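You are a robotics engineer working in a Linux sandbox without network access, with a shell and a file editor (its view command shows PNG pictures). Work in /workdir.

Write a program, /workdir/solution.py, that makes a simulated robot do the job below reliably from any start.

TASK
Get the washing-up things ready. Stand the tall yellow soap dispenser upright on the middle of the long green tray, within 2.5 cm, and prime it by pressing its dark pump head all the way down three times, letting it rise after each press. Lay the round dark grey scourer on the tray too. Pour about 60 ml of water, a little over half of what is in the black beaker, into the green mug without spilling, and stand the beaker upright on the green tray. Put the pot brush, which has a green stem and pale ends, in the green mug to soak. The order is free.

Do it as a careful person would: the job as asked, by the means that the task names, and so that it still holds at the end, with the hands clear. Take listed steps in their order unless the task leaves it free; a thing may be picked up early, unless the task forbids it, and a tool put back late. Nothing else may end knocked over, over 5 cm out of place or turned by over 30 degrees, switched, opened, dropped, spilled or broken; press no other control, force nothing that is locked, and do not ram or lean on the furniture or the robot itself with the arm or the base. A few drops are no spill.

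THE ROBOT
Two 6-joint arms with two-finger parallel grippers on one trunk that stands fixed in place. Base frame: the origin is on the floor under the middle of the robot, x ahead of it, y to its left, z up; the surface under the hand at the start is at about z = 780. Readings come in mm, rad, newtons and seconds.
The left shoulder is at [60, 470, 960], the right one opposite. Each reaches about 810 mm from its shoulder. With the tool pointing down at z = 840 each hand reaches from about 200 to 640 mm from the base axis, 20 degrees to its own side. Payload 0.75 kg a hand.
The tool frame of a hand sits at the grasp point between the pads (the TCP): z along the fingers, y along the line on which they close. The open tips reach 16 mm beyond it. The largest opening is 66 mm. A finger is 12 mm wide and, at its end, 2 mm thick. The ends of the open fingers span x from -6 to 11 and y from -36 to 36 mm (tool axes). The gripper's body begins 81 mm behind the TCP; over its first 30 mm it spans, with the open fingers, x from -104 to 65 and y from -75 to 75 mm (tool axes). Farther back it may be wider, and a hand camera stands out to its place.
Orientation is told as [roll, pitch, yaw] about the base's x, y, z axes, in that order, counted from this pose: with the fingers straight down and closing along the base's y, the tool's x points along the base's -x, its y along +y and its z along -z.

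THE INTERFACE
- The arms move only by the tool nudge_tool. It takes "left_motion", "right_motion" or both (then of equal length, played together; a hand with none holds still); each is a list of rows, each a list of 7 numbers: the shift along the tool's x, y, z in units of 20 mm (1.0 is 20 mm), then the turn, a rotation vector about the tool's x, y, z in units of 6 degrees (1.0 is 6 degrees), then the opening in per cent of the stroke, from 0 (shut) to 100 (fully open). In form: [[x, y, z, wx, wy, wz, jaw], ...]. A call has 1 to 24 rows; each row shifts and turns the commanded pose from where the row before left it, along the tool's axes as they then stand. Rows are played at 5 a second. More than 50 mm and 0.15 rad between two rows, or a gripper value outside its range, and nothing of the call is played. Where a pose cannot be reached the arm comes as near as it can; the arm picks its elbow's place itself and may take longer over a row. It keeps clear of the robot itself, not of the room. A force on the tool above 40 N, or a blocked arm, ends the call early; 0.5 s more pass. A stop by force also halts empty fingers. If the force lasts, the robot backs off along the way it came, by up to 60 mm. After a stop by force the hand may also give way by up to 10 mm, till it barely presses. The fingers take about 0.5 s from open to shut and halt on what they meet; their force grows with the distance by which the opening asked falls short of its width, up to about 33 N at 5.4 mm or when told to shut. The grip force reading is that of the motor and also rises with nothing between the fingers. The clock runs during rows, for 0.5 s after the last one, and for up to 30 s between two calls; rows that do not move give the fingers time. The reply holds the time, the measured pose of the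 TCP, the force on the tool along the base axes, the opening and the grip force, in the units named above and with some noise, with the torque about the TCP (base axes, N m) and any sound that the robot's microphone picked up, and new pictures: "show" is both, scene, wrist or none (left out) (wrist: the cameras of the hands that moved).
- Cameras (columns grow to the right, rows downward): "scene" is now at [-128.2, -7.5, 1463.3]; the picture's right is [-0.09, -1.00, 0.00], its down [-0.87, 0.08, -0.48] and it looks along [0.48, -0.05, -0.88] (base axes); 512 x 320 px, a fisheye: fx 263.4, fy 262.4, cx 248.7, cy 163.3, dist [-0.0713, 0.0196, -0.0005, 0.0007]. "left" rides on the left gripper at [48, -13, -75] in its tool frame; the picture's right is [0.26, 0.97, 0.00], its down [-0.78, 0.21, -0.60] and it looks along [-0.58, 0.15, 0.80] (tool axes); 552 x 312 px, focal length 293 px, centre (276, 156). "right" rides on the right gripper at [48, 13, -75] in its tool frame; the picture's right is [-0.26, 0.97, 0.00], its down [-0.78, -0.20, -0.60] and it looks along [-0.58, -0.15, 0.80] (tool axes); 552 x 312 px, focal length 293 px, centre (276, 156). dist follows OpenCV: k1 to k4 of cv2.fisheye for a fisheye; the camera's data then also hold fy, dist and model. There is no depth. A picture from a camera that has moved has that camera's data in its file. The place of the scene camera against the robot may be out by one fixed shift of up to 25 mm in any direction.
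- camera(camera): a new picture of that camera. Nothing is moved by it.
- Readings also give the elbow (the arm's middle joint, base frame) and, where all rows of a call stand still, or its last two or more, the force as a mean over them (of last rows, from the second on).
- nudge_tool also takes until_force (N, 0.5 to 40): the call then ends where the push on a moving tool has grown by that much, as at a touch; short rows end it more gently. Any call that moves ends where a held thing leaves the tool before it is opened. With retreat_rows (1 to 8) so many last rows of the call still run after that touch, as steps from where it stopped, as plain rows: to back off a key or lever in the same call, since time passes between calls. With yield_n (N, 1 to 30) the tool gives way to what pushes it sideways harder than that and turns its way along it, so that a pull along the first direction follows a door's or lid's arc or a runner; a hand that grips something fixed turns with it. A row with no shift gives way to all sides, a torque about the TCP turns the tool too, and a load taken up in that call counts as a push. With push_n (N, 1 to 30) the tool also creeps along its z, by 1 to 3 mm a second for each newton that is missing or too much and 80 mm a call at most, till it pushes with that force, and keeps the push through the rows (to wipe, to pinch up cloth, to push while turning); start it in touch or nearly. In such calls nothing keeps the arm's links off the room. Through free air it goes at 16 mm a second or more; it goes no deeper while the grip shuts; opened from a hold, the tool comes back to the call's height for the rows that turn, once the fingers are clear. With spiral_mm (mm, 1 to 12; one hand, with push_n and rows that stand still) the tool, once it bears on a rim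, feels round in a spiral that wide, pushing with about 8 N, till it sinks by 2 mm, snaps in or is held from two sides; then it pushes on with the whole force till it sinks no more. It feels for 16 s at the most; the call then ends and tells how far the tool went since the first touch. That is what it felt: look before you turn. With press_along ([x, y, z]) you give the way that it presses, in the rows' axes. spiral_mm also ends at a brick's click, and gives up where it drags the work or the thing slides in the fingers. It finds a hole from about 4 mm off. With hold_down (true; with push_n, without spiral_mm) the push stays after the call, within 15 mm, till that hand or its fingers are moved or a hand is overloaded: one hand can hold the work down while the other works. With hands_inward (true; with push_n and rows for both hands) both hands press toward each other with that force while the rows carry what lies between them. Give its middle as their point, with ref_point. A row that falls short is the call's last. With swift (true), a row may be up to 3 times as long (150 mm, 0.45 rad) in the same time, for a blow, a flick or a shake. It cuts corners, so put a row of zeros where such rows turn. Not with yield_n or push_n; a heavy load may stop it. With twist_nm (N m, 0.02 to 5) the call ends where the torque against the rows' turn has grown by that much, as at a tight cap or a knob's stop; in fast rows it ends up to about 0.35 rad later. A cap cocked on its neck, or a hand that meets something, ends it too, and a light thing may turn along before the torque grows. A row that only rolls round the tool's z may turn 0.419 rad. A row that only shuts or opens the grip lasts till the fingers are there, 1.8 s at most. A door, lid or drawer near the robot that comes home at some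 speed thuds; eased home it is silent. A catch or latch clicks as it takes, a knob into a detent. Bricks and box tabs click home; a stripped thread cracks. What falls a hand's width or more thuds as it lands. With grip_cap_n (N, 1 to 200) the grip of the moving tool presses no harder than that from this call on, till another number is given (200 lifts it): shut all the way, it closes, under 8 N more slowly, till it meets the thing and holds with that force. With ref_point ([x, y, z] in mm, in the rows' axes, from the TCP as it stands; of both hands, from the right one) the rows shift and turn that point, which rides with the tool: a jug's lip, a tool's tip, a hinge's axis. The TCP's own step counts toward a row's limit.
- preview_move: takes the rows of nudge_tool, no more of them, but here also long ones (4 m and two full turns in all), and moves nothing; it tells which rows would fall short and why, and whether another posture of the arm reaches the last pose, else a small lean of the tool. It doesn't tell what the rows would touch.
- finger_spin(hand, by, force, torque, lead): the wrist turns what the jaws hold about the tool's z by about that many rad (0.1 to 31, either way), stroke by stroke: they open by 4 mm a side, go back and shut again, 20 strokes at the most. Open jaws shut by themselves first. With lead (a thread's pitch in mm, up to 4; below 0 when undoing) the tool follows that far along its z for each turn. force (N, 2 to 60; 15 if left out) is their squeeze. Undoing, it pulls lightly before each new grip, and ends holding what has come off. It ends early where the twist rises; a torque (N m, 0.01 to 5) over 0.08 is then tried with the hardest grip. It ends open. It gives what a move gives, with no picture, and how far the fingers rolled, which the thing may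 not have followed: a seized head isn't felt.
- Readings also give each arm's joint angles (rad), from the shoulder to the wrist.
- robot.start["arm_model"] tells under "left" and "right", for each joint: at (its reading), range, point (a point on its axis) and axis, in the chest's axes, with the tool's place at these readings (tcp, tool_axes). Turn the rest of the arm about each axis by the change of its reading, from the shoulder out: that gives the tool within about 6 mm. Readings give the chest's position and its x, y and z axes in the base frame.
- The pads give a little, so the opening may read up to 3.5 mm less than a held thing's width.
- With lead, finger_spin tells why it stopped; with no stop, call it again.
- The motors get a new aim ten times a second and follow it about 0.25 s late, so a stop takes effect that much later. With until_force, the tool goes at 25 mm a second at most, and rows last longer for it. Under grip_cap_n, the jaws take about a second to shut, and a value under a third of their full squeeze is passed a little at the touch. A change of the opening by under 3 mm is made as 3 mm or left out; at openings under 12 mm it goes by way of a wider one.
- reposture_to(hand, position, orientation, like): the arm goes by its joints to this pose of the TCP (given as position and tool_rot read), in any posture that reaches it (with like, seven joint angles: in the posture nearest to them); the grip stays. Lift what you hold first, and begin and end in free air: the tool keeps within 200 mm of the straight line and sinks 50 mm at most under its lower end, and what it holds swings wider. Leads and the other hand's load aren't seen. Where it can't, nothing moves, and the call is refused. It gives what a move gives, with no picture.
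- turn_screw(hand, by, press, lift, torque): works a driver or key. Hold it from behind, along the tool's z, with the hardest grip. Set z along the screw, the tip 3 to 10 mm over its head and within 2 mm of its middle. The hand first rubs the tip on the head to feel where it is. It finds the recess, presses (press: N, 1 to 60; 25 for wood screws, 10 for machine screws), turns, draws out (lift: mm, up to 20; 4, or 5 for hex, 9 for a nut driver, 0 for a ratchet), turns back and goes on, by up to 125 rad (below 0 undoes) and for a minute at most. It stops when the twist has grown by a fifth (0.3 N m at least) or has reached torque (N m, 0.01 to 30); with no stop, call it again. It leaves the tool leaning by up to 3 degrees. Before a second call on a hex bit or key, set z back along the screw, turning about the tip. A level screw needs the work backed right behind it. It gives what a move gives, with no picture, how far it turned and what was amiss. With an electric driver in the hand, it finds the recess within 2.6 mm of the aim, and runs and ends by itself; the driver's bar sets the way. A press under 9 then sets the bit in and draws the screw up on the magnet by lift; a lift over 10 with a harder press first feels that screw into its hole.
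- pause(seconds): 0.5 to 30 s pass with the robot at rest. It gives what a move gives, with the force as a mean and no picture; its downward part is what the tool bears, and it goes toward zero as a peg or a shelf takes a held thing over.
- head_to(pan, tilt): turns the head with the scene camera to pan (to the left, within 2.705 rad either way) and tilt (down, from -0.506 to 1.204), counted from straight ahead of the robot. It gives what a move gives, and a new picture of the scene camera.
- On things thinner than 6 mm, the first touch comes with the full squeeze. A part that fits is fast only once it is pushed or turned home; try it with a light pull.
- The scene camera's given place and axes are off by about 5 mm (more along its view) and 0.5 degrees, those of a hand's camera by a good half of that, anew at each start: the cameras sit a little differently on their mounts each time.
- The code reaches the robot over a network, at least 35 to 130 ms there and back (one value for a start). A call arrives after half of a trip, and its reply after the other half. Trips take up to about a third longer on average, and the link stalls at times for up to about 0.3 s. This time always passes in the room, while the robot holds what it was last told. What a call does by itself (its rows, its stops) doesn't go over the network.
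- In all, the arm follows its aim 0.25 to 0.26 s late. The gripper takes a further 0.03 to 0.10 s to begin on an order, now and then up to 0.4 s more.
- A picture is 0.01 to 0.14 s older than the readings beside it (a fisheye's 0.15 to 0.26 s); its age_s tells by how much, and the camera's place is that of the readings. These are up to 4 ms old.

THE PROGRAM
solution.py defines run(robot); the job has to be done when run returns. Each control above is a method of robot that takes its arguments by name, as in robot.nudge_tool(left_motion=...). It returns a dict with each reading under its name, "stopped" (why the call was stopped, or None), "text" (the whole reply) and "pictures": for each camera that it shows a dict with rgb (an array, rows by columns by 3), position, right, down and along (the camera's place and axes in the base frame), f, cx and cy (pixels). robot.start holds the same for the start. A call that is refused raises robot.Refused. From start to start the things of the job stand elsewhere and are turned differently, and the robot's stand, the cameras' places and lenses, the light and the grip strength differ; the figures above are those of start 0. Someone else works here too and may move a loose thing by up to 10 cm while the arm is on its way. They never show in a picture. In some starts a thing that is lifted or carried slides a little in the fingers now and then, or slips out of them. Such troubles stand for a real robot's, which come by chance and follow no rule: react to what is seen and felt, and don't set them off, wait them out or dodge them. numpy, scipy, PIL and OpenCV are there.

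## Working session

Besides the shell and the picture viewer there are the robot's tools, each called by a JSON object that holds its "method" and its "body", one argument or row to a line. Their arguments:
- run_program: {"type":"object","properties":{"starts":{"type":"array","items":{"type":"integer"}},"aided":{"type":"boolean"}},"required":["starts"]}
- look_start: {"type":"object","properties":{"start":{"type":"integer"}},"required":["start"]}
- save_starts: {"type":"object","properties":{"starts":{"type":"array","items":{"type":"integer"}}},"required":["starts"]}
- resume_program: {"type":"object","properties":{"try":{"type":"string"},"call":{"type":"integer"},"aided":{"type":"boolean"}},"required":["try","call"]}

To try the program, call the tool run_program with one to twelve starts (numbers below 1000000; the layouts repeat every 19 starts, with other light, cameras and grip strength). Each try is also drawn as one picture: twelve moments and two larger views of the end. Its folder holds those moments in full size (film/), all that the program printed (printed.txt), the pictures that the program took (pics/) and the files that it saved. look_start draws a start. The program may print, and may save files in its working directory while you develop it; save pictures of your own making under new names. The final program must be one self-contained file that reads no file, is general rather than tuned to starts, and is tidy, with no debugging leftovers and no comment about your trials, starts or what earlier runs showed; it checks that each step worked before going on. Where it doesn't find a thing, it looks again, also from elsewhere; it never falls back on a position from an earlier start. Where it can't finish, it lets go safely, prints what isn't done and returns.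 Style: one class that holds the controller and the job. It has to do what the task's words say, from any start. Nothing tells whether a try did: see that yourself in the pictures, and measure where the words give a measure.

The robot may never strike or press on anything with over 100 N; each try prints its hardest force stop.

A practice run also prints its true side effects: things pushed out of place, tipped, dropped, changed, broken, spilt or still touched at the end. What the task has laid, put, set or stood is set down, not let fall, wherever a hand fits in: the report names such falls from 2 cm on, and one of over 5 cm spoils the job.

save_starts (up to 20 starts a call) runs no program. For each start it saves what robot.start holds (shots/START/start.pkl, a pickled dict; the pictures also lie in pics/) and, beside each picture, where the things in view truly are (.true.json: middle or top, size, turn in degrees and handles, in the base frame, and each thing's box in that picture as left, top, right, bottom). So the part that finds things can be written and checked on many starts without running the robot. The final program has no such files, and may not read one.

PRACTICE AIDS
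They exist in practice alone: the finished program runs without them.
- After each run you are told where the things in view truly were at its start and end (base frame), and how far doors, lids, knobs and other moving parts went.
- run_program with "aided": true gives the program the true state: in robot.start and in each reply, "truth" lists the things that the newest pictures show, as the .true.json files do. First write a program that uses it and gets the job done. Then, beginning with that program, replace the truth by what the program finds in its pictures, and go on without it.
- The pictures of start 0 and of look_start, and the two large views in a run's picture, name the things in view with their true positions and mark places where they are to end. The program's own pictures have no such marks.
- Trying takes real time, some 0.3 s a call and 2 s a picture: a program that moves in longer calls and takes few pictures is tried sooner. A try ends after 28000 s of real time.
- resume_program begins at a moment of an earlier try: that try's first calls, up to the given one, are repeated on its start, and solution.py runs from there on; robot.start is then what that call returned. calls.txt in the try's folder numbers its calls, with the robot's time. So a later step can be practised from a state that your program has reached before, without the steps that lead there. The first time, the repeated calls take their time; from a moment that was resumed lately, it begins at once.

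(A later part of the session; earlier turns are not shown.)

```bash
cd /workdir; cp -r src dev/src_v3; cat src/p1_head* src/p2_geom* src/p3_shapes* src/p3b_class*
```

```text
"""Get the washing-up things ready.

The places of the things and the errors of the cameras and joints are kept in one Kalman filter,
which is fed by fitting the things' outlines to every picture. Grasps, set-downs and the pour are
chosen from many candidates by reach and clearance, and are played as joint paths that allow for
the joints' sag and friction. Lengths are in mm and angles in rad.
"""
import collections
import contextlib
import itertools
from types import SimpleNamespace

import cv2
import numpy as np
from scipy import ndimage
from scipy.sparse import csgraph
from scipy.spatial.transform import Rotation

X, Y, Z = range(3)
DEG = np.pi / 180

# The robot.
HANDS = ("left", "right")
SIDE = {"left": 1, "right": -1}
OTHER = {"left": "right", "right": "left"}
SHOULDER = {"left": np.array([60.0, 470, 960]), "right": np.array([60.0, -470, 960])}
UPPER_ARM, FOREARM, HAND, ELBOW_SET = 305.9, 300.0, 199.7, 0.1967
JOINT_LOW = np.array([-3.054, -1.815, 0.035, -3.054, 0.06, -3.054])  # the wrist is never straightened
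JOINT_HIGH = np.array([3.054, 1.222, 3.107, 3.054, 2.199, 3.054])
FRICTION = np.array([0.2, 0.4, 0.5, 0.2, 0.28, 0.25]) * DEG
FRICTION_BY_REACH = np.array([0, 0.74, 0, 0, 0, 0]) * DEG / 500
SAG_BY_REACH = np.array([0, 1.42, 0.37, 0, 0, 0]) * DEG / 500
TRIM_RANGE = np.array([[[-3], [-0.3]], [[3], [1.5]]]) * DEG  # of the sag and the friction learnt on the way
OPENING = 66.0
HEAD_TILT = 0.82
EYE = np.array([48.0, -13, -74])  # the left hand's camera, in the tool frame
PAD = 3.5  # the middle of the fingertips, along the tool's x
TIP = np.array([8.0, 0, 16])  # the lower edge of the shut fingertips, in the tool frame
# Balls (x, y, z, radius) in the tool frame that cover the open fingers and the rest of the hand.
HAND_BALLS = np.array([(x, side * y, z, r) for side in (-1, 1) for x, y, z, r in
                       [(3.5, 36, 10, 6), (4, 39, -8, 9), (5, 44, -30, 15), (4, 48, -58, 22)]]
                      + [(0, y, -95, 20) for y in (-58, -30, 0, 30, 58)]
                      + [(-82, 0, -104, 27), (-48, 0, -108, 29), (46, -12, -92, 20), (46, 12, -92, 20),
                         (0, 0, -128, 42), (0, 0, -165, 40), (0, 0, -200, 38)])
# The outlines of the open fingertips as the left hand's camera sees them, in the tool frame.
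FINGER_EDGES = np.array([[(21.2, -33, -17.9), (9.1, -33, 15.9), (-1.3, -33, 15.9), (-3.5, -33, -9.2)],
                         [(-7.3, 33, -10.0), (-1.9, 33, 16.6), (8.5, 33, 16.7), (20.3, 33, -21.3)]])
# What the open fingers hide from the left hand's camera, in units of its focal length.
FINGER_OUTLINES = [np.array([(-1.2, -0.27), (-0.29, -0.345), (-0.29, -0.16), (-0.89, 0.8), (-1.2, 0.8)]),
                   np.array([(0.31, -0.19), (1.2, 0.26), (1.2, 0.8), (0.37, 0.8), (0.235, -0.05)])]

# The table and the things on it.
TABLE = 780.0
WORK_AREA = (200, 720), (-570, 480)  # the ranges of x and y
FLOOR = 4.0  # the thickness of the tray's, the mug's and the beaker's floor
# The colours of things against the table's wood, as mixtures of normal distributions:
# weight, then the middle and the spread of (redness, greenness, lightness).
COLOURS = {
    "wood": [(0.45, (-0.02, 0.02, 0.11), (0.035, 0.045, 0.1)), (0.36, (0.02, 0, -0.1), (0.035, 0.045, 0.12)),
             (0.13, (0.04, 0, -0.59), (0.06, 0.06, 0.25)), (0.06, (-0.08, 0, 0.28), (0.04, 0.05, 0.14))],
    "other": [(1.0, (-0.1, 0, -0.3), (0.4, 0.4, 0.8))],
    "yellow": [(0.6, (-0.13, 0.43, -0.12), (0.05, 0.08, 0.23)), (0.32, (-0.01, 0.31, -0.61), (0.06, 0.11, 0.22)),
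               (0.08, (-0.26, 0.56, -0.66), (0.07, 0.1, 0.34))],
    "green": [(0.48, (-0.44, 0.49, -0.1), (0.055, 0.06, 0.24)), (0.32, (-0.33, 0.35, -0.07), (0.06, 0.07, 0.25)),
              (0.11, (-0.34, 0.54, -0.9), (0.17, 0.16, 0.35)), (0.09, (-0.13, 0.2, -0.4), (0.07, 0.08, 0.21))],
    "black": [(0.44, (-0.23, 0.04, -1.42), (0.07, 0.14, 0.45)), (0.38, (-0.06, -0.03, -1.07), (0.09, 0.08, 0.31)),
              (0.18, (-0.34, 0.42, -1.32), (0.06, 0.14, 0.31))],
    "grey": [(0.72, (-0.26, -0.02, -0.45), (0.04, 0.04, 0.2)), (0.17, (-0.14, -0.05, -0.74), (0.07, 0.05, 0.4)),
             (0.11, (-0.32, 0.18, -0.74), (0.04, 0.1, 0.32))],
    "pale": [(0.77, (-0.3, -0.01, 0.45), (0.04, 0.04, 0.13)), (0.23, (-0.23, 0, 0.05), (0.08, 0.07, 0.25))],
    "stem": [(0.6, (-0.77, 0.97, -0.38), (0.14, 0.19, 0.2)), (0.4, (-1.06, 1.32, -0.6), (0.21, 0.24, 0.29))],
}


def turn(axis, angle):
    """Homogeneous rotations about a coordinate axis."""
    angle = np.asarray(angle, float)
    out = np.zeros(angle.shape + (4, 4)) + np.eye(4)
    i, j = (axis + 1) % 3, (axis + 2) % 3
    out[..., i, i] = out[..., j, j] = np.cos(angle)
    out[..., j, i] = np.sin(angle)
    out[..., i, j] = -np.sin(angle)
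    return out


def shift(x, y=None, z=None):
    """Homogeneous translations, from vectors or from their three components."""
    offset = np.asarray(x, float) if y is None else np.stack(np.broadcast_arrays(x, y, z), -1)
    out = np.zeros(offset.shape[:-1] + (4, 4)) + np.eye(4)
    out[..., :3, 3] = offset
    return out


def from_vector(vector):
    """Poses from (shift, rotation vector)."""
    out = shift(vector[..., :3])
    out[..., :3, :3] = Rotation.from_rotvec(vector[..., 3:]).as_matrix()
    return out


def to_vector(pose):
    return np.concatenate([pose[..., :3, 3], Rotation.from_matrix(pose[..., :3, :3]).as_rotvec()], -1)


def place_of(pose):
    return pose[..., :3, 3]


def transform(pose, points):
    return points @ np.swapaxes(pose[..., :3, :3], -1, -2) + pose[..., None, :3, 3]


def unit(vector):
    return vector / (np.linalg.norm(vector, axis=-1, keepdims=True) + 1e-9)


def excess(value, limit, scale):
    """Squared overshoot of a limit, in units of scale."""
    return (np.maximum(value - limit, 0) / scale) ** 2


def aimed(point, azimuth, dip):
    """Tool poses at point that close level and point along azimuth, dip below the horizon."""
    return shift(point) @ turn(Z, azimuth) @ turn(Y, np.pi / 2 + np.asarray(dip))


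def bearing(hand, point):
    offset = point - SHOULDER[hand]
    return np.arctan2(offset[..., Y], offset[..., X])


def links(hand, joints):
    """Poses of the elbow, the wrist and the tool."""
    q, sign = np.moveaxis(joints, -1, 0), -SIDE[hand]
    elbow = shift(SHOULDER[hand]) @ turn(Z, sign * q[0]) @ turn(Y, q[1] + ELBOW_SET) @ shift(0, 0, UPPER_ARM)
    wrist = elbow @ turn(Y, q[2] - ELBOW_SET) @ shift(0, 0, FOREARM)
    return elbow, wrist, wrist @ turn(Z, sign * q[3]) @ turn(Y, q[4]) @ turn(Z, sign * q[5]) @ shift(0, 0, HAND)


def forward(hand, joints):
    return links(hand, joints)[2]


def inverse(hand, tool):
    """Joint angles for tool poses, always with the wrist bent the same way; NaN if too far."""
    wrist = place_of(tool) - HAND * tool[..., :3, Z] - SHOULDER[hand]
    span = np.linalg.norm(wrist, axis=-1)
    waist = np.arctan2(wrist[..., Y], wrist[..., X])
    with np.errstate(invalid="ignore"):
        lean = np.arccos(wrist[..., Z] / span)
        upper = lean - np.arccos((UPPER_ARM ** 2 + span ** 2 - FOREARM ** 2) / (2 * UPPER_ARM * span))
        fore = lean + np.arccos((FOREARM ** 2 + span ** 2 - UPPER_ARM ** 2) / (2 * FOREARM * span))
    rest = turn(Y, -fore) @ turn(Z, -waist) @ tool
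    sign = -SIDE[hand]
    return np.stack(np.broadcast_arrays(
        sign * waist, upper - ELBOW_SET, fore - upper + ELBOW_SET,
        sign * np.arctan2(rest[..., Y, Z], rest[..., X, Z]), np.arccos(np.clip(rest[..., Z, Z], -1, 1)),
        sign * np.arctan2(rest[..., Z, Y], -rest[..., Z, X])), -1)


def strain(joints):
    """The cost of postures that stretch the arm, straighten the wrist, lean far back or near a joint's end."""
    return (excess(-joints[..., 2], -0.85, 0.22) + excess(-joints[..., 4], -0.42, 0.13) + excess(-joints[..., 1], 0.4, 0.1)
            + excess(np.maximum(joints - JOINT_HIGH, JOINT_LOW - joints).max(-1), -0.2, 0.1))


def between(start, end, spacing=12.0):
    """Poses along the straight way from start (left out) to end."""
    step = to_vector(np.linalg.inv(start) @ end)
    count = int(max(np.linalg.norm(step[:3]) / spacing, np.linalg.norm(step[3:]) / 0.06)) + 1
    return start @ from_vector(np.outer(np.arange(1, count + 1) / count, step))


def refine(path, spacing):
    """A joint path with points put in, so that no joint steps farther than spacing."""
    pieces = [np.linspace(a, b, int(np.abs(b - a).max() / spacing) + 2)[1:] for a, b in zip(path, path[1:])]
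    return np.vstack([path[:1], *pieces])


def lathe(*rings):
    """Points on a round body, from rings (radius, height)."""
    angles = np.linspace(0, 2 * np.pi, 48, endpoint=False)
    return np.array([(r * np.cos(a), r * np.sin(a), z) for r, z in rings for a in angles])


def slab(*layers, middle=0.0):
    """Points on a block, from layers (half length, half width, corner radius, height)."""
    return np.array([(middle + sx * (x - r + r * np.cos(a)), sy * (y - r + r * np.sin(a)), z)
                     for x, y, r, z in layers for sx in (-1, 1) for sy in (-1, 1)
                     for a in np.linspace(0, np.pi / 2, 5)])


def bar(half_length, half_width, bottom, top, middle=0.0):
    """Points on a level bar with rounded edges."""
    return slab(*[(half_length - inset, half_width - inset, 3.5 - inset, z) for inset, z in
                  [(3, bottom), (0, bottom + 3), (0, top - 3), (3, top)]], middle=middle)


def part(points, colour, use="find, fit"):
    """A convex part; its outline serves to "find" the thing, to "fit" it finely, or to tell its "turn"."""
    return SimpleNamespace(points=points, colour=colour, use=use)


# Each thing's parts, in a frame at the middle of its foot.
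PARTS = {
    "tray": [part(slab((118, 43, 16.7, 0), (120, 47.5, 20.7, 16)), "green", "find, fit, turn")],
    "dispenser": [part(lathe((27.1, 0), (27.1, 148.6), (11.8, 192.4)), "yellow"),
                  part(lathe((11.8, 192.4), (12.5, 215)), None),
                  part(bar(30.5, 9.5, 239.5, 251, middle=17.5), "black", "turn")],
    "mug": [part(lathe((31.7, 0), (39.8, 95)), "green"),
            part(slab((17, 4.5, 2, 70), (17, 4.5, 2, 79), middle=51), "green", "turn"),
            part(slab((4, 4.5, 2, 28), (4, 4.5, 2, 72), middle=64), "green", "turn")],
    "beaker": [part(lathe((25.2, 0), (31.8, 85)), "black")],
    "brush": [part(slab((18, 10.5, 3, 0), (19.2, 15, 3, 7), (19.2, 15, 3, 15), (17, 14, 3, 17.5)), "pale", "find, fit, turn"),
              part(lathe((5.9, 18.4), (6.5, 103)), "stem", "find"),
              part(bar(18, 7.2, 103, 118), "pale", "find, turn")],
    "scourer": [part(lathe((20.3, 0), (26.6, 8), (26.6, 18), (15.5, 26)), "grey")],
}
# A brush that has fallen over is a shape of its own; LYING is its foot in a frame under its middle.
BRUSHES = ("brush", "fallen brush")
LYING = shift(-59, 0, 15.5) @ turn(Y, 94 * DEG)
PARTS["fallen brush"] = [part(transform(LYING @ turn(Z, np.pi / 2), piece.points), piece.colour, "find, fit, turn")
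                         for piece in PARTS["brush"]]
# The contrast from which a fit is taken for a thing that is being looked for.
SURE = {"tray": 0.6, "dispenser": 0.5, "mug": 0.55, "beaker": 0.5, "brush": 0.6, "scourer": 0.8, "fallen brush": 0.5}
HEIGHT = {name: max(piece.points[:, Z].max() for piece in parts) for name, parts in PARTS.items()}
# Upright cylinders (x, radius, bottom, top) that cover each thing.
COLUMNS = {
    "tray": [],
    "dispenser": [(0, 28, 0, 165), (0, 20, 165, 190), (0, 13, 190, 251), (20, 12, 239, 251), (38, 12, 239, 251)],
    "mug": [(0, 40, 0, 95), (55, 15, 20, 82)],
    "beaker": [(0, 32, 0, 85)],
    "brush": [(0, 25, 0, 19), (0, 7, 19, 103), (0, 21, 103, 118)],
    "scourer": [(0, 27, 0, 26)],
    "fallen brush": [(-50, 21, 0, 30), (-17, 16, 0, 19), (17, 16, 0, 17), (51, 20, 0, 15)],
}
# The inside of the vessels: the radius at the table's height and at the rim.
INSIDE = {"beaker": (22.8, 29.4), "mug": (29.2, 37.3)}
# How the water differs from a vessel's wall in (redness, greenness, lightness).
WATER_SHADE = {"beaker": (0, 0, 1), "mug": (0.5, -1, 0)}

# How things are held: the height of the fingers' aim and how far the TCP stays short of it, the dips of the
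# tool that will do, the opening that is read in the hold, that for letting go, and the leeway in setting down.
GRASPS = {name: SimpleNamespace(height=height, short=short, dips=np.radians(dips), width=width, release=release,
                                leeway=leeway)
          for name, height, short, dips, width, release, leeway in [
              ("dispenser", 199, -2, [3, 9, 15, 21], 22.3, 66, 8),
              ("beaker", 39, 0, [26, 33, 40, 47, 54], 53.5, 66, 4),
              ("brush", 110, -12, [38, 52, 66, 80], 14.9, 36, 3),
              ("scourer", 16, 8, [32, 40, 48, 58, 70, 82], 53, 63, 3),
              ("fallen brush", 110, 11, [4, 14, 24, 34], 35, 54, 3)]}
AZIMUTHS = np.arange(-72, 73, 12) * DEG  # of the tool, counted from the line from the shoulder
VIEW_DIP = 60 * DEG
STAND_OFF = 65.0
CARRY_HEIGHT = 35.0  # things are carried low where there is room, so that a slip does little harm
HOVER_HEIGHT = 45.0
SLIDE = 25.0  # how far down a thing is taken to have slid when the opening has changed
LIFTING_REACH = 560.0  # from the shoulder; farther out, the arm is slow to lift the heavy dispenser
TRAY_HALF = np.array([120, 47.5])
TRAY_END = 77.0  # from the tray's middle to the places of the beaker and the scourer
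RELAY_COST = (5.0, 3.0)  # of a second move, for things that can fall over and for the scourer
HOPELESS = 20.0  # the cost from which a plan is not tried
PORTION = 60.0
POUR_GAP = 11.0
POUR_LEAD = 7.3 * DEG  # how far a brisk pour tips beyond the tilt that would leave the rest in the beaker
POUR_SIDES = np.arange(-75, 76, 25) * DEG
PUMP_TRAVEL = 14.0
PRESSES = 3
MOST_FAILURES = 6
MOST_ROUNDS = 30

# What the filter estimates, and how far each may be out at first.
TURN_DOUBT = 0.3
DOUBT = {
    "scene": [15, 15, 15] + [0.6 * DEG] * 3,
    **{hand: [2, 2, 4] + [0.4 * DEG] * 3 for hand in HANDS},
    **{hand + " joints": np.array([1.5, 1.3, 1.6, 2.5, 2.5, 2.5]) * DEG for hand in HANDS},
    "picture": [0.7, 0.7, 0.7] + [0.15 * DEG] * 3,
    "table": [3],
    **{name: [40, 40, TURN_DOUBT] for name in PARTS if name != "fallen brush"},
}
ENDS = np.cumsum([len(spread) for spread in DOUBT.values()])
SLOT = {key: slice(end - len(DOUBT[key]), end) for key, end in zip(DOUBT, ENDS)}
SLOT["fallen brush"] = SLOT["brush"]


def inner_radius(vessel, height):
    return np.interp(height, (0, HEIGHT[vessel]), INSIDE[vessel])


def volume(vessel, level):
    """The water in an upright vessel, in ml."""
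    low, high = inner_radius(vessel, FLOOR), inner_radius(vessel, level)
    return np.pi * (level - FLOOR) * (low * low + low * high + high * high) / 3000


def brim_tilt(millilitres):
    """The tilt at which the beaker holds just so much."""
    tilts = np.linspace(90, 0, 46)[:, None] * DEG
    heights = np.linspace(FLOOR, HEIGHT["beaker"], 81)
    radii = inner_radius("beaker", heights)
    shore = np.clip((radii[-1] - (heights[-1] - heights) / np.tan(tilts + 1e-6)) / radii, -1, 1)
    wet = radii ** 2 * (np.arccos(shore) - shore * np.sqrt(1 - shore ** 2))
    return np.interp(millilitres, wet.mean(1) * np.ptp(heights) / 1000, tilts[:, 0])


def pouring(mug, heading, tilt, gap):
    """Poses of the beaker, tipped toward heading, with its lip over the mug and its wall gap above the rim."""
    slope = 85.6 * DEG - tilt
    height = np.minimum(42 * np.tan(slope), HEIGHT["beaker"] * np.sin(slope)) + gap / np.maximum(np.cos(slope), 0.5)
    return (shift(mug) @ shift(0, 0, HEIGHT["mug"] + height) @ turn(Z, heading) @ turn(Y, tilt)
            @ shift(-31, 0, -HEIGHT["beaker"]))


def beside(mug, heading, height):
    """Poses of the upright beaker next to the mug, from which it tips toward heading."""
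    return shift(mug) @ turn(Z, heading) @ shift(-100, 0, height)


def holds_on(name):
    """Tool poses on a thing, one for each dip, in a frame at its foot whose x is the tool's azimuth."""
    grasp = GRASPS[name]
    return aimed([0, 0, grasp.height], 0, grasp.dips) @ shift(-PAD, 0, -grasp.short)


def beyond_rim(tray, points):
    """How far outside the tray's rim points lie, seen from above; negative inside."""
    over = np.abs(transform(np.linalg.inv(tray), points)[..., :2]) - TRAY_HALF
    return np.linalg.norm(np.maximum(over, 0), axis=-1) + np.minimum(over.max(-1), 0)


def nearness(gap):
    """A cost that sets in as a gap narrows, and rises steeply once it is gone."""
    return excess(-gap, -25, 25) + excess(-gap, 0, 4)


def project(view, camera, points):
    """The pixels and depths of points, seen from a camera pose."""
    local = (points - camera[..., None, :3, 3]) @ camera[..., :3, :3]
    depth = local[..., Z]
    flat = local[..., :2] / np.maximum(depth, 1)[..., None]
    if view.fisheye is not None:
        radius = np.hypot(flat[..., :1], flat[..., 1:]) + 1e-9
        angle = np.arctan(radius)
        flat = flat * (angle * np.polyval([*view.fisheye[::-1], 1], angle * angle) / radius)
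    return flat * view.focal + view.centre, depth


def pick(image, pixels):
    """The image's values at the nearest pixels; beyond the border, the border's."""
    columns = np.clip(pixels[..., 0] + 0.5, 0, image.shape[1] - 1).astype(int)
    rows = np.clip(pixels[..., 1] + 0.5, 0, image.shape[0] - 1).astype(int)
    return image[rows, columns]


def profile(image, pixels, normals, offsets):
    """The image's values along the normals through pixels, smoothed sideways."""
    total = 0
    for side in (-1, 0, 1):
        grid = (pixels + side * normals[:, ::-1] * [1, -1])[:, None] + normals[:, None] * offsets[:, None]
        total = total + cv2.remap(image, grid.astype(np.float32), None, cv2.INTER_LINEAR,
                                  borderMode=cv2.BORDER_REPLICATE)
    return total / 3


def hull_of(camera, points):
    """The corners of a convex body's outline, in order; None if it is mostly behind the camera."""
    local = (points - place_of(camera)) @ camera[:3, :3]
    ahead = local[:, Z] > 10
    if ahead.mean() < 0.6:
        return None
    flat = np.float32(1000 * local[ahead, :2] / local[ahead, 2:])
    return points[ahead][cv2.convexHull(flat, returnPoints=False)[:, 0]]


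def rim_points(camera, corners, spacing):
    """Points spaced along an outline as it is seen (in rad), with its outward normals."""
    rays = corners - place_of(camera)
    ranges = np.linalg.norm(rays, axis=1)
    onward = np.roll(rays, -1, 0)
    lengths = np.linalg.norm(unit(onward) - unit(rays), axis=1) + 1e-9
    starts = np.cumsum(lengths) - lengths
    count = int(lengths.sum() / spacing) + 3
    marks = (np.arange(count) + 0.5) * lengths.sum() / count
    side = np.searchsorted(starts, marks) - 1
    share = (marks - starts[side]) / lengths[side]
    share = share * ranges[side] / (share * ranges[side] + (1 - share) * np.roll(ranges, -1)[side])
    return corners[side] + share[:, None] * (onward - rays)[side], unit(np.cross(onward, rays))[side]


def within(camera, corners, points):
    """Whether points are seen inside an outline."""
    rays = corners - place_of(camera)
    return np.all(unit(points - place_of(camera)) @ unit(np.cross(np.roll(rays, -1, 0), rays)).T < 0.004, 1)


TURNS = np.arange(36) * 10 * DEG
RELIEF_STEP = 12.0
RELIEF_LEVELS = np.arange(15) * RELIEF_STEP
RELIEF_GRID = np.arange(204, 900, RELIEF_STEP), np.arange(-660, 661, RELIEF_STEP)


class Setback(Exception):
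    """A step did not work; the job looks again and goes on from what it then finds."""


class WashingUp:
    """The controller and the job."""

    def __init__(self, robot):
        self.robot, self.readings = robot, robot.start
        self.state = np.zeros(ENDS[-1])
        self.doubt = np.diag(np.concatenate(list(DOUBT.values())) ** 2)
        self.things = {name: SimpleNamespace(found=False, doubtful=False, dropped=False, hand=None, grip=None,
                                             lift=0.0, votes=None) for name in PARTS if name in DOUBT}
        self.arms = {hand: SimpleNamespace(command=None, sliding=np.zeros(6), trim=np.zeros((2, 6)), bare_trim=None,
                                           stopped=False, jaw=100.0, width=None, release=None, seen_from=np.zeros(6))
                     for hand in HANDS}
        self.wood = {}
        self.cells = np.array([(x, y, TABLE) for x in RELIEF_GRID[X] for y in RELIEF_GRID[Y]])
        self.clear = np.zeros((len(RELIEF_LEVELS), len(self.cells)), bool)
        self.blocked = self.clear.copy()
        self.relief = np.where((self.cells[:, X] < 600) & (np.abs(self.cells[:, Y]) < 450), 0.0, 1.0)
        self.room = None
        self.in_mug, self.gauged, self.pours, self.presses = 0.0, True, 0, 0
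        self.ready, self.task, self.failures = False, None, collections.Counter()
        self.random = np.random.default_rng(0)

    def balls(self, hand, joints, load=False):
        """Centres and radii of balls that cover the fingers, the hand and the arm, and with load what is held."""
        elbow, wrist, tool = links(hand, joints + self.joint_errors(hand))
        shares = np.linspace(0, 1, 7)[1:, None]
        elbow, wrist = place_of(elbow)[..., None, :], place_of(wrist)[..., None, :]
        centres = [transform(tool, HAND_BALLS[:, :3]), wrist + shares * (elbow - wrist),
                   elbow + shares[:3] * (SHOULDER[hand] - elbow)]
        radii = [HAND_BALLS[:, 3], [36] * 9]
        name = load and self.held_by(hand)
        if name:
            body = np.array([(x, 0, z, radius) for x, radius, bottom, top in COLUMNS[name]
                             for z in np.arange(bottom + min(0.6 * radius, (top - bottom) / 2), top, radius)])
            centres.append(transform(tool @ self.things[name].grip, body[:, :3]))
            radii.append(body[:, 3])
        return np.concatenate(centres, -2), np.concatenate(radii)
```

```bash
cd /workdir; cat src/p4_see*
```

```text
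    # Seeing

    def table_top(self):
        return TABLE + self.state[SLOT["table"]][0]

    def stance(self, name, state=None):
        """The pose of a thing's foot."""
        state, thing = self.state if state is None else state, self.things[name]
        if thing.hand:
            return self.tool(thing.hand) @ thing.grip
        x, y, yaw = state[SLOT[name]]
        return shift(x, y, TABLE + state[SLOT["table"]][0] + thing.lift) @ turn(Z, yaw)

    def forget(self, key, spread):
        """Untie a part of the state from the rest, with a new doubt."""
        slot = SLOT[key]
        self.doubt[slot, :] = self.doubt[:, slot] = 0
        self.doubt[slot, slot] = np.diag(np.square(spread))

    def camera_pose(self, view, state):
        pose = view.given @ from_vector(state[..., SLOT[view.camera]] + state[..., SLOT["picture"]])
        if view.camera == "scene":
            return pose
        return self.misreading(view.camera, view.joints, state[..., SLOT[view.camera + " joints"]]) @ pose

    def camera_slopes(self, view, state):
        """How the camera shifts and turns, in its own axes, with each part of the state."""
        moved = self.camera_pose(view, state + 1e-4 * np.eye(len(state)))
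        return to_vector(np.linalg.inv(self.camera_pose(view, state)) @ moved).T / 1e-4

    def take(self, camera):
        """A new picture, with the likelihood of each colour at each pixel."""
        picture = self.robot.camera(camera=camera)["pictures"][camera]
        given = shift(picture["position"])
        left, _, right = np.linalg.svd(np.column_stack([picture["right"], picture["down"], picture["along"]]))
        given[:3, :3] = left @ right
        view = SimpleNamespace(camera=camera, given=given, rgb=picture["rgb"].astype(np.float32),
                               focal=np.array([picture["f"], picture.get("fy", picture["f"])]),
                               centre=np.array([picture["cx"], picture["cy"]]) - 0.5, fisheye=picture.get("dist"),
                               joints=None if camera == "scene" else self.joints(camera))
        red, green, blue = np.moveaxis(np.log(cv2.GaussianBlur(view.rgb, (0, 0), 0.6) + 8), -1, 0)
        view.shades = np.dstack([red - green, 2.25 * green - blue - 1.25 * red, (red + green + blue) / 3])
        self.cover(view, self.state)
        eye = self.camera_pose(view, self.state)
        steep = unit(place_of(eye) - self.cells)[:, Z] > 0.42
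        bare, depth = project(view, eye, self.cells[steep & (self.relief < 1)])
        bare = bare[(depth > 0) & (pick(view.owner, bare) < 0) & (pick(view.depth, bare) > 0)]
        if len(bare) > 40 or camera not in self.wood:
            self.wood[camera] = np.median(pick(view.shades, bare), 0) if len(bare) else self.wood["scene"]
        odds = {colour: sum(weight / np.prod(spread) * np.exp(-0.5 * np.sum(
            ((view.shades - self.wood[camera] - middle) / spread) ** 2, -1)) for weight, middle, spread in mixture)
            for colour, mixture in COLOURS.items()}
        view.colours = {colour: np.float32(odds[colour] / sum(
            (odds[rival] for rival in {colour, "wood", "green", "other"}), 1e-30)) for colour in odds}
        return view

    def sight_fingers(self, hand):
        """Find where a hand's camera sits on its mount, from where it shows the open fingertips."""
        view, tool, mirror = self.take(hand), self.read_pose(hand), np.array([1, SIDE[hand], 1])
        starts, ends = FINGER_EDGES[:, :-1, None], FINGER_EDGES[:, 1:, None]
        points = starts + np.linspace(0.15, 0.85, 6)[:, None] * (ends - starts)
        outward = unit(np.cross(ends - starts, starts - EYE))
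        seat = np.zeros(3)
        for step, counts, gap in ((1, (6, 6, 13), 1.2), (0.25, (6, 6, 8), 0.5)):
            seats = seat + step * np.array(list(itertools.product(*[range(-count, count + 1) for count in counts])))
            inner, outer = (pick(view.shades[..., 2], project(view, view.given @ shift(seats), transform(
                tool, mirror * (points + side * outward).reshape(-1, 3)))[0]) for side in (-gap, gap))
            contrast = np.clip(outer - inner, -0.2, 0.4).mean(1)
            seat = np.average(seats, 0, np.maximum(contrast - contrast.max() + 0.04, 0))
        if contrast.max() > 0.25:
            self.state[SLOT[hand]][:3] = seat
            self.forget(hand, [0.7, 0.7, 1] + DOUBT[hand][3:])

    def cover(self, view, state):
        """Paint which thing or arm is expected in front at each pixel, and how far away."""
        camera, patches = self.camera_pose(view, state), []
        for name, thing in self.things.items():
            for piece in PARTS[name] if thing.found and not thing.doubtful else []:
                pixels, depth = project(view, camera, transform(self.stance(name, state), piece.points))
                if np.mean(depth > 10) >= 0.6:
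                    patches.append((1e4 if name == "tray" else depth[depth > 10].mean(), list(PARTS).index(name),
                                    cv2.convexHull(np.float32(pixels[depth > 10]))))
        circle = np.column_stack([np.cos(np.arange(12) * np.pi / 6), np.sin(np.arange(12) * np.pi / 6)])
        for hand in set(HANDS) - {view.camera}:
            centres, radii = self.balls(hand, self.joints(hand))
            for pixel, depth, radius in zip(*project(view, camera, centres), radii):
                if depth > 2 * radius:
                    patches.append((depth, len(PARTS), pixel + circle * (radius + 14) * view.focal / depth))
        for outline in FINGER_OUTLINES if view.camera in HANDS else []:
            patches.append((0, len(PARTS), outline * [SIDE[view.camera], 1] * view.focal + view.centre))
        view.depth = np.full(view.rgb.shape[:2], 2e4, np.float32)
        view.owner = np.full(view.rgb.shape[:2], -1, np.float32)
        for depth, number, outline in sorted(patches, key=lambda patch: -patch[0]):
            outline = np.int32(np.clip(outline.reshape(-1, 2), -5000, 5000).round())
            for image, value in ((view.depth, depth), (view.owner, number)):
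                cv2.fillConvexPoly(image, outline, float(value))
                cv2.polylines(image, [outline], True, float(value), 3 if depth else 12)
        view.depth[:2] = view.depth[-2:] = view.depth[:, :2] = view.depth[:, -2:] = 0

    def in_sight(self, view, name, pixels, depth):
        """Whether points of a thing can show; the mug does not show against the tray, which has its colour."""
        front, owner, names = pick(view.depth, pixels), pick(view.owner, pixels), list(PARTS)
        visible = (depth > 20) & (front > 0) & ((owner == names.index(name)) | (front > depth))
        return visible & (owner != names.index("tray")) if name == "mug" else visible

    def outline(self, view, camera, name, stance, use, count):
        """About count points on a thing's outline: a list of (colour, points, normals, middle)."""
        hulls = [(piece, hull_of(camera, transform(stance, piece.points))) for piece in PARTS[name]]
        hulls = [(piece, corners) for piece, corners in hulls if corners is not None]
        chosen = [(piece, corners) for piece, corners in hulls if use in piece.use]
        length = sum(np.linalg.norm(np.diff(unit(corners - place_of(camera)), axis=0), axis=1).sum()
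                     for _, corners in chosen)
        found = []
        for piece, corners in chosen:
            points, normals = rim_points(camera, corners, max(min(length, 1.8) / count, 1.5 / view.focal[0]))
            free = np.ones(len(points), bool)
            for other, other_corners in hulls:
                if other is not piece and (use != "turn" or other.use != use):
                    free &= ~within(camera, other_corners, points)
            if free.any():
                found.append((piece.colour, points[free], normals[free], transform(stance, piece.points).mean(0)))
        return found

    def match(self, view, cameras, name, stance, offsets=np.zeros(3), use="find"):
        """How well a thing fits the picture, for several cameras or offsets: (contrast, share in sight)."""
        camera = cameras.reshape(-1, 4, 4)[0]
        total = seen = np.zeros(np.broadcast_shapes(cameras.shape[:-2], offsets.shape[:-1]))
        count = 0
        for colour, points, normals, middle in self.outline(view, camera, name, stance, use, 44):
            if colour is None:
                continue
            gap = np.maximum(2.5, 1.3 * np.linalg.norm(points - place_of(camera), axis=1) / view.focal[0])[:, None]
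            room = np.sum((points - middle) * normals, 1, keepdims=True)
            inward = np.minimum(np.where(np.arange(len(points))[:, None] % 2, gap, 3 * gap), 0.8 * room)
            outward = np.where(np.arange(len(points))[:, None] % 2, 1.2 * gap, 3 * gap)
            inner, depth = project(view, cameras, points - inward * normals + offsets[..., None, :])
            outer, _ = project(view, cameras, points + outward * normals + offsets[..., None, :])
            visible = self.in_sight(view, name, inner, depth) & self.in_sight(view, name, outer, depth)
            contrast = pick(view.colours[colour], inner) - pick(view.colours[colour], outer)
            total, seen, count = total + np.sum(contrast * visible, -1), seen + visible.sum(-1), count + len(points)
        count = np.clip(count, 1, 50)
        return total / np.maximum(seen, 0.35 * count), np.minimum(seen / count, 1)

    def search(self, view, camera, name, stance, reach, step, turns=(0,)):
        """The best fit of a thing near a stance: (contrast, share in sight, stance)."""
        ticks = np.arange(-(reach // step), reach // step + 1) * step
        offsets = np.array([(x, y, 0) for x in ticks for y in ticks], float)
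        best = (-1, 0, stance)
        for angle in turns:
            turned = stance @ turn(Z, angle)
            contrast, share = self.match(view, camera, name, turned, offsets)
            index = np.argmax(contrast - 0.03 * np.linalg.norm(offsets, axis=1) / reach)
            if contrast[index] > best[0]:
                best = (contrast[index], share[index], shift(offsets[index]) @ turned)
        return best

    def hunt(self, view, camera, name, middles, reach):
        """The best fit of a thing anywhere near some points."""
        sweep = {"tray": 180, "fallen brush": 360}.get(name, 0)
        coarse, fine = (np.arange(0, sweep, 15) * DEG, np.arange(-9, 10, 3) * DEG) if sweep else ((0,), (0,))
        starts = [shift(x, y, self.table_top()) @ turn(Z, self.state[SLOT[name]][2]) for x, y in middles]
        fits = [self.search(view, camera, name, start, reach, 14 if name == "tray" else 7, coarse) for start in starts]
        fits = [self.search(view, camera, name, fit[2], 12, 3, fine) for fit in sorted(fits, key=lambda fit: -fit[0])[:3]]
        return max(fits, key=lambda fit: fit[0])

    def align(self, view):
        """A state near the estimate in which the known things roughly fit the picture."""
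        slopes = self.camera_slopes(view, self.state)
        spread = slopes @ self.doubt @ slopes.T
        if np.sqrt(np.trace(spread[3:, 3:])) < 1.2 * DEG:
            return self.state.copy()
        root, camera = np.linalg.cholesky(spread), self.camera_pose(view, self.state)
        best = np.zeros((1, 6))
        for count, scatter in ((5000, 1.15), (1500, 0.4), (1000, 0.2), (700, 0.1), (500, 0.05)):
            tries = np.vstack([best, self.random.choice(best, count) + scatter * self.random.normal(size=(count, 6))])
            cameras = camera @ from_vector(tries @ root.T)
            score = -0.012 * np.sum(tries ** 2, 1)
            for name in self.known():
                contrast, share = self.match(view, cameras, name, self.stance(name))
                score += contrast * np.sqrt(share)
            best = tries[np.argsort(-score)[:count // 100]]
        return self.state + self.doubt @ slopes.T @ np.linalg.solve(spread, root @ best[0])

    def standing(self):
        return [name for name, thing in self.things.items() if thing.found and not thing.hand]

    def known(self):
        return [name for name in self.standing() if not self.things[name].doubtful]

    def rename(self, name, shape):
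        """Note that a thing now has another shape."""
        self.things[shape] = self.things.pop(name)
        return shape

    def settle(self, name, stance, spread):
        """Note that a thing now stands about there."""
        thing = self.things[name]
        yaw = np.arctan2(stance[Y, X], stance[X, X])
        thing.votes = 0.25 * np.cos(TURNS - yaw) ** 9 * thing.found
        thing.found, thing.doubtful, thing.hand, thing.lift = True, False, None, 0.0
        for base in {"tray": (), "brush": ("tray", "mug")}.get(name, ("tray",)):
            if self.things[base].found and self.rests_on(base, place_of(stance), 0):
                thing.lift = FLOOR
        self.state[SLOT[name]] = *place_of(stance)[:2], yaw
        self.forget(name, [spread, spread, TURN_DOUBT])

    def rests_on(self, base, point, margin):
        if base == "tray":
            return beyond_rim(self.stance(base), point[None])[0] < -margin
        return np.linalg.norm((point - place_of(self.stance(base)))[:2]) < INSIDE[base][0] - margin

    def track(self, view, camera, name):
        """The stance in which a picture shows a thing, where it is expected or round about; else None."""
        expected = self.stance(name)
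        close = np.linalg.norm(place_of(camera - expected)[:2]) < 170 and view.camera in HANDS
        if self.match(view, camera, name, expected)[1] < (0.1 if close and name == "dispenser" else 0.25):
            return None
        contrast, _, stance = self.search(view, camera, name, expected, 7.5, 1.5)
        if contrast < 0.75 and unit(place_of(camera) - place_of(expected))[Z] > 0.35:
            better, share, elsewhere = self.hunt(view, camera, name, [place_of(expected)[:2]], 120)
            if better > max(contrast + 0.2, 0.9 * SURE[name]) and share > 0.4:
                self.settle(name, elsewhere, 20)
                return elsewhere
        return stance if contrast > 0.6 * SURE[name] - 0.05 else None

    def discover(self, view, camera, name):
        """Search the whole table for a thing, a lost brush in either shape: (its shape, its stance or None)."""
        lost = self.things[name].found
        if lost and view.camera == "scene":
            return name, None
        middles = list(itertools.product(*[np.arange(low + 85, high, 175) for low, high in WORK_AREA]))
        (contrast, share, stance), shape = max(((self.hunt(view, camera, shape, middles, 91), shape) for shape in (
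            BRUSHES if lost and name in BRUSHES else [name])), key=lambda choice: choice[0][0])
        if contrast < SURE[shape] or share < 0.5:
            return name, None
        self.settle(self.rename(name, shape), stance, 40)
        return shape, stance

    def watch_grip(self, view, name):
        """Note it if a picture shows that a held thing has slid down or swung in the fingers."""
        thing, camera = self.things[name], self.camera_pose(view, self.state)
        tool, swings = self.tool(thing.hand), np.arange(-18, 19, 3) * DEG
        offsets = np.array(list(itertools.product(range(-6, 7, 3), range(-6, 7, 3), range(-48, 4, 3))))
        contrast, share = np.stack([self.match(view, camera, name, tool @ turn(Y, swing) @ thing.grip, offsets)
                                    for swing in swings], 1)
        fit = contrast * np.sqrt(share) - 0.1 * np.abs(swings)[:, None] + 0.0005 * offsets[:, Z]
        swing, offset = np.unravel_index(fit.argmax(), fit.shape)
        if fit.max() > max(fit[len(swings) // 2, offsets[:, Z] > -4].max() + 0.12, 0.4):
            thing.grip = np.linalg.inv(tool) @ shift(0, 0, offsets[offset, Z]) @ tool @ turn(Y, swings[swing]) @ thing.grip

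    def vote_on_turn(self, view, guess, name):
        """Weigh how a thing is turned, by its handle, nozzle or long side."""
        thing, camera, slot = self.things[name], self.camera_pose(view, guess), SLOT[name].stop - 1
        foot = shift(place_of(self.stance(name, guess)))
        weight = min(1, 300 / np.linalg.norm(place_of(foot) - place_of(camera)))
        fits = np.array([self.match(view, camera, name, foot @ turn(Z, angle), use="turn") for angle in TURNS])
        thing.votes += weight * (fits[:, 0] - 0.15) * np.sqrt(fits[:, 1])
        best = TURNS[thing.votes.argmax()]
        agreement = np.cos(best - guess[slot])
        if name in ("mug", "dispenser") or (agreement if name == "fallen brush" else abs(agreement)) < 0.95:
            self.state[slot] = guess[slot] = best
            self.doubt[slot, :] = self.doubt[:, slot] = 0
            self.doubt[slot, slot] = TURN_DOUBT ** 2

    def find_edges(self, view, colour, pixels, normals, reach):
        """How far along the normals the picture's edges lie, and how clear they are (0 to 1)."""
        offsets = np.arange(-reach - 1.5, reach + 1.6, 0.5)
        shades = profile(view.shades, pixels, normals, offsets) * [1.5, 0.9, 0.6]
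        strength = np.linalg.norm(shades[:, 6:] - shades[:, :-6], axis=2)
        if colour:
            likeness = profile(view.colours[colour], pixels, normals, offsets)
            strength *= 0.5 + np.clip(likeness[:, :-6] - likeness[:, 6:], -0.3, 1)
        offsets = offsets[3:-3]
        best = np.argmax(strength * np.exp(-0.5 * (offsets / reach) ** 2), 1)
        across = profile(view.rgb, pixels + normals * offsets[best, None], normals, np.arange(-2.5, 2.6, 0.5))
        inner, outer = across[:, :2].mean(1, keepdims=True), across[:, -2:].mean(1, keepdims=True)
        blend = np.clip(np.sum((across - outer) * (inner - outer), 2) / (np.sum((inner - outer) ** 2, 2) + 1), 0, 1)
        return offsets[best] + blend.sum(1) / 2 - 2.57, np.clip(strength[np.arange(len(best)), best] / 0.25, 0, 1)

    def edge_equations(self, view, guess, name, slopes, reach):
        """What a thing's edges say about the state: (slopes, misses, weights), in pixels."""
        camera, stance = self.camera_pose(view, guess), self.stance(name, guess)
        equations = []
        for colour, points, normals, _ in self.outline(view, camera, name, stance, "fit", 160):
            pixels, depth = project(view, camera, points)
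            nudged = [project(view, camera, points + 0.1 * way)[0] - pixels
                      for way in (*np.eye(3), np.cross(normals, unit(points - place_of(camera))), normals)]
            across = unit(nudged[3][:, ::-1] * [1, -1])
            across *= np.sign(np.sum(across * nudged[4], 1, keepdims=True))
            visible = np.all([self.in_sight(view, name, pixels + side * across, depth) for side in (-3, 3)], 0)
            if not visible.any():
                continue
            pull = np.column_stack([np.sum(step * across, 1) / 0.1 for step in nudged[:3]])
            rows = -np.hstack([pull @ camera[:3, :3], np.cross(points - place_of(camera), pull) @ camera[:3, :3]]) @ slopes
            rows[:, SLOT["table"]] = pull[:, 2:]
            rows[:, SLOT[name]][:, :2] = pull[:, :2]
            if name in ("tray", *BRUSHES):
                rows[:, SLOT[name]][:, 2] = np.cross(points - place_of(stance), pull)[:, Z]
            misses, clarity = self.find_edges(view, colour, pixels, across, reach)
            weights = clarity ** 2 / (0.45 ** 2 + (0.35 * view.focal[0] / depth) ** 2)
            equations.append((rows[visible], misses[visible], weights[visible]))
        if not equations:
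            return np.zeros((0, len(guess))), np.zeros(0), np.zeros(0)
        rows, misses, weights = (np.concatenate(column) for column in zip(*equations))
        return rows, misses, weights * min(0.35, 16 / len(rows))

    def fit_outlines(self, view, guess, names):
        """Update the filter from the edges of these things."""
        prior = np.linalg.inv(self.doubt)
        for reach in (4, 3, 2, 2) if view.camera == "scene" else (8, 6, 4, 3, 2):
            slopes = self.camera_slopes(view, guess)
            rows, misses, weights = (np.concatenate(column) for column in zip(
                *[self.edge_equations(view, guess, name, slopes, reach) for name in names]))
            step = np.zeros(len(guess))
            for _ in range(4):
                trusted = rows.T * weights / (1 + ((misses - rows @ step) / (0.4 * reach)) ** 2)
                knowledge = prior + trusted @ rows
                step = np.linalg.solve(knowledge, trusted @ misses + prior @ (self.state - guess))
            guess = guess + step
        self.state, self.doubt = guess, np.linalg.inv(knowledge)

    def carve(self, view):
        """Lower the relief of the clutter wherever the picture shows wood or a known thing beyond it."""
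        pixels, depth = project(view, self.camera_pose(view, self.state), self.cells + RELIEF_LEVELS[:, None, None] * [0, 0, 1])
        owner, front = pick(view.owner, pixels), pick(view.depth, pixels)
        wood = pick(cv2.blur(view.colours["wood"], (3, 3)), pixels) > 0.5
        open_view = (depth > 30) & (front > depth)
        self.clear |= open_view & np.where(owner < 0, wood, owner < len(PARTS))
        self.blocked |= open_view & (owner < 0) & ~wood
        solid = np.cumprod(self.blocked & ~self.clear, 0)
        self.relief = solid.sum(0) * RELIEF_LEVELS[1]
        self.room = None

    def look(self, camera):
        """Take a picture and learn from it; the view's "seen" names the things that it showed."""
        self.state[SLOT["picture"]] = 0
        self.forget("picture", np.multiply(DOUBT["picture"], 0.3 if camera == "scene" else 1))
        drift = np.zeros(len(self.state))
        if camera in HANDS:
            arm = self.arms[camera]
            drift[SLOT[camera + " joints"]] = 0.15 * DEG * min(1, np.linalg.norm(self.joints(camera) - arm.seen_from))
            arm.seen_from = self.joints(camera)
        for name in self.things:
            drift[SLOT[name]] = 0.3, 0.3, 0.1 * DEG
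        self.doubt += np.diag(drift ** 2)
        view = self.take(camera)
        guess, view.seen = self.align(view), []
        known = self.known()
        for name in known + [name for name, thing in self.things.items() if name not in known and not thing.hand]:
            self.cover(view, guess)
            eye = self.camera_pose(view, guess)
            name, stance = (name, self.track(view, eye, name)) if name in known else self.discover(view, eye, name)
            if stance is not None:
                view.seen.append(name)
                guess[SLOT[name]] = *place_of(stance)[:2], self.state[SLOT[name]][2]
                if any("turn" in piece.use for piece in PARTS[name]):
                    self.vote_on_turn(view, guess, name)
        if view.seen:
            self.cover(view, guess)
            self.fit_outlines(view, guess, view.seen)
            self.cover(view, self.state)
            self.carve(view)
        for hand in HANDS:
            if self.held_by(hand) and hand != camera:
                self.watch_grip(view, self.held_by(hand))
        return view

    def water_in(self, view, vessel):
        """The ml of water that a picture shows in a vessel, or None if the water's edge is not clear."""
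        camera = np.linalg.inv(self.stance(vessel)) @ self.camera_pose(view, self.state)
        eye, rim = place_of(camera), HEIGHT[vessel]
        angles = np.arctan2(-eye[Y], -eye[X]) + np.linspace(-1, 1, 31)
        ring = np.column_stack([np.cos(angles), np.sin(angles), 0 * angles])
        shade = view.shades @ np.float32(WATER_SHADE[vessel])
        levels, steps = np.arange(FLOOR, rim - 10, 0.25), []
        for level in levels:
            points = ring * inner_radius(vessel, level) + [0, 0, level]
            pixels, depth = project(view, camera, points)
            through = points + (eye - points) * (rim - level) / (eye[Z] - level)
            visible = self.in_sight(view, vessel, pixels, depth) & (np.hypot(*through.T[:2]) < INSIDE[vessel][1] - 3)
            across = profile(shade, pixels, unit(project(view, camera, points + ring)[0] - pixels), np.array([-1, 1]))
            steps.append(np.clip(across[:, 0] - across[:, 1], -0.2, 0.8)[visible].sum() / max(visible.sum(), 15))
        steps = np.array(steps)
        peak = (steps > 0.7 * steps.max()) & (np.abs(levels - levels[steps.argmax()]) < 6)
        if steps.max() < 0.1:
            return None
        return volume(vessel, np.average(levels[peak], weights=steps[peak] - 0.7 * steps.max()))
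```

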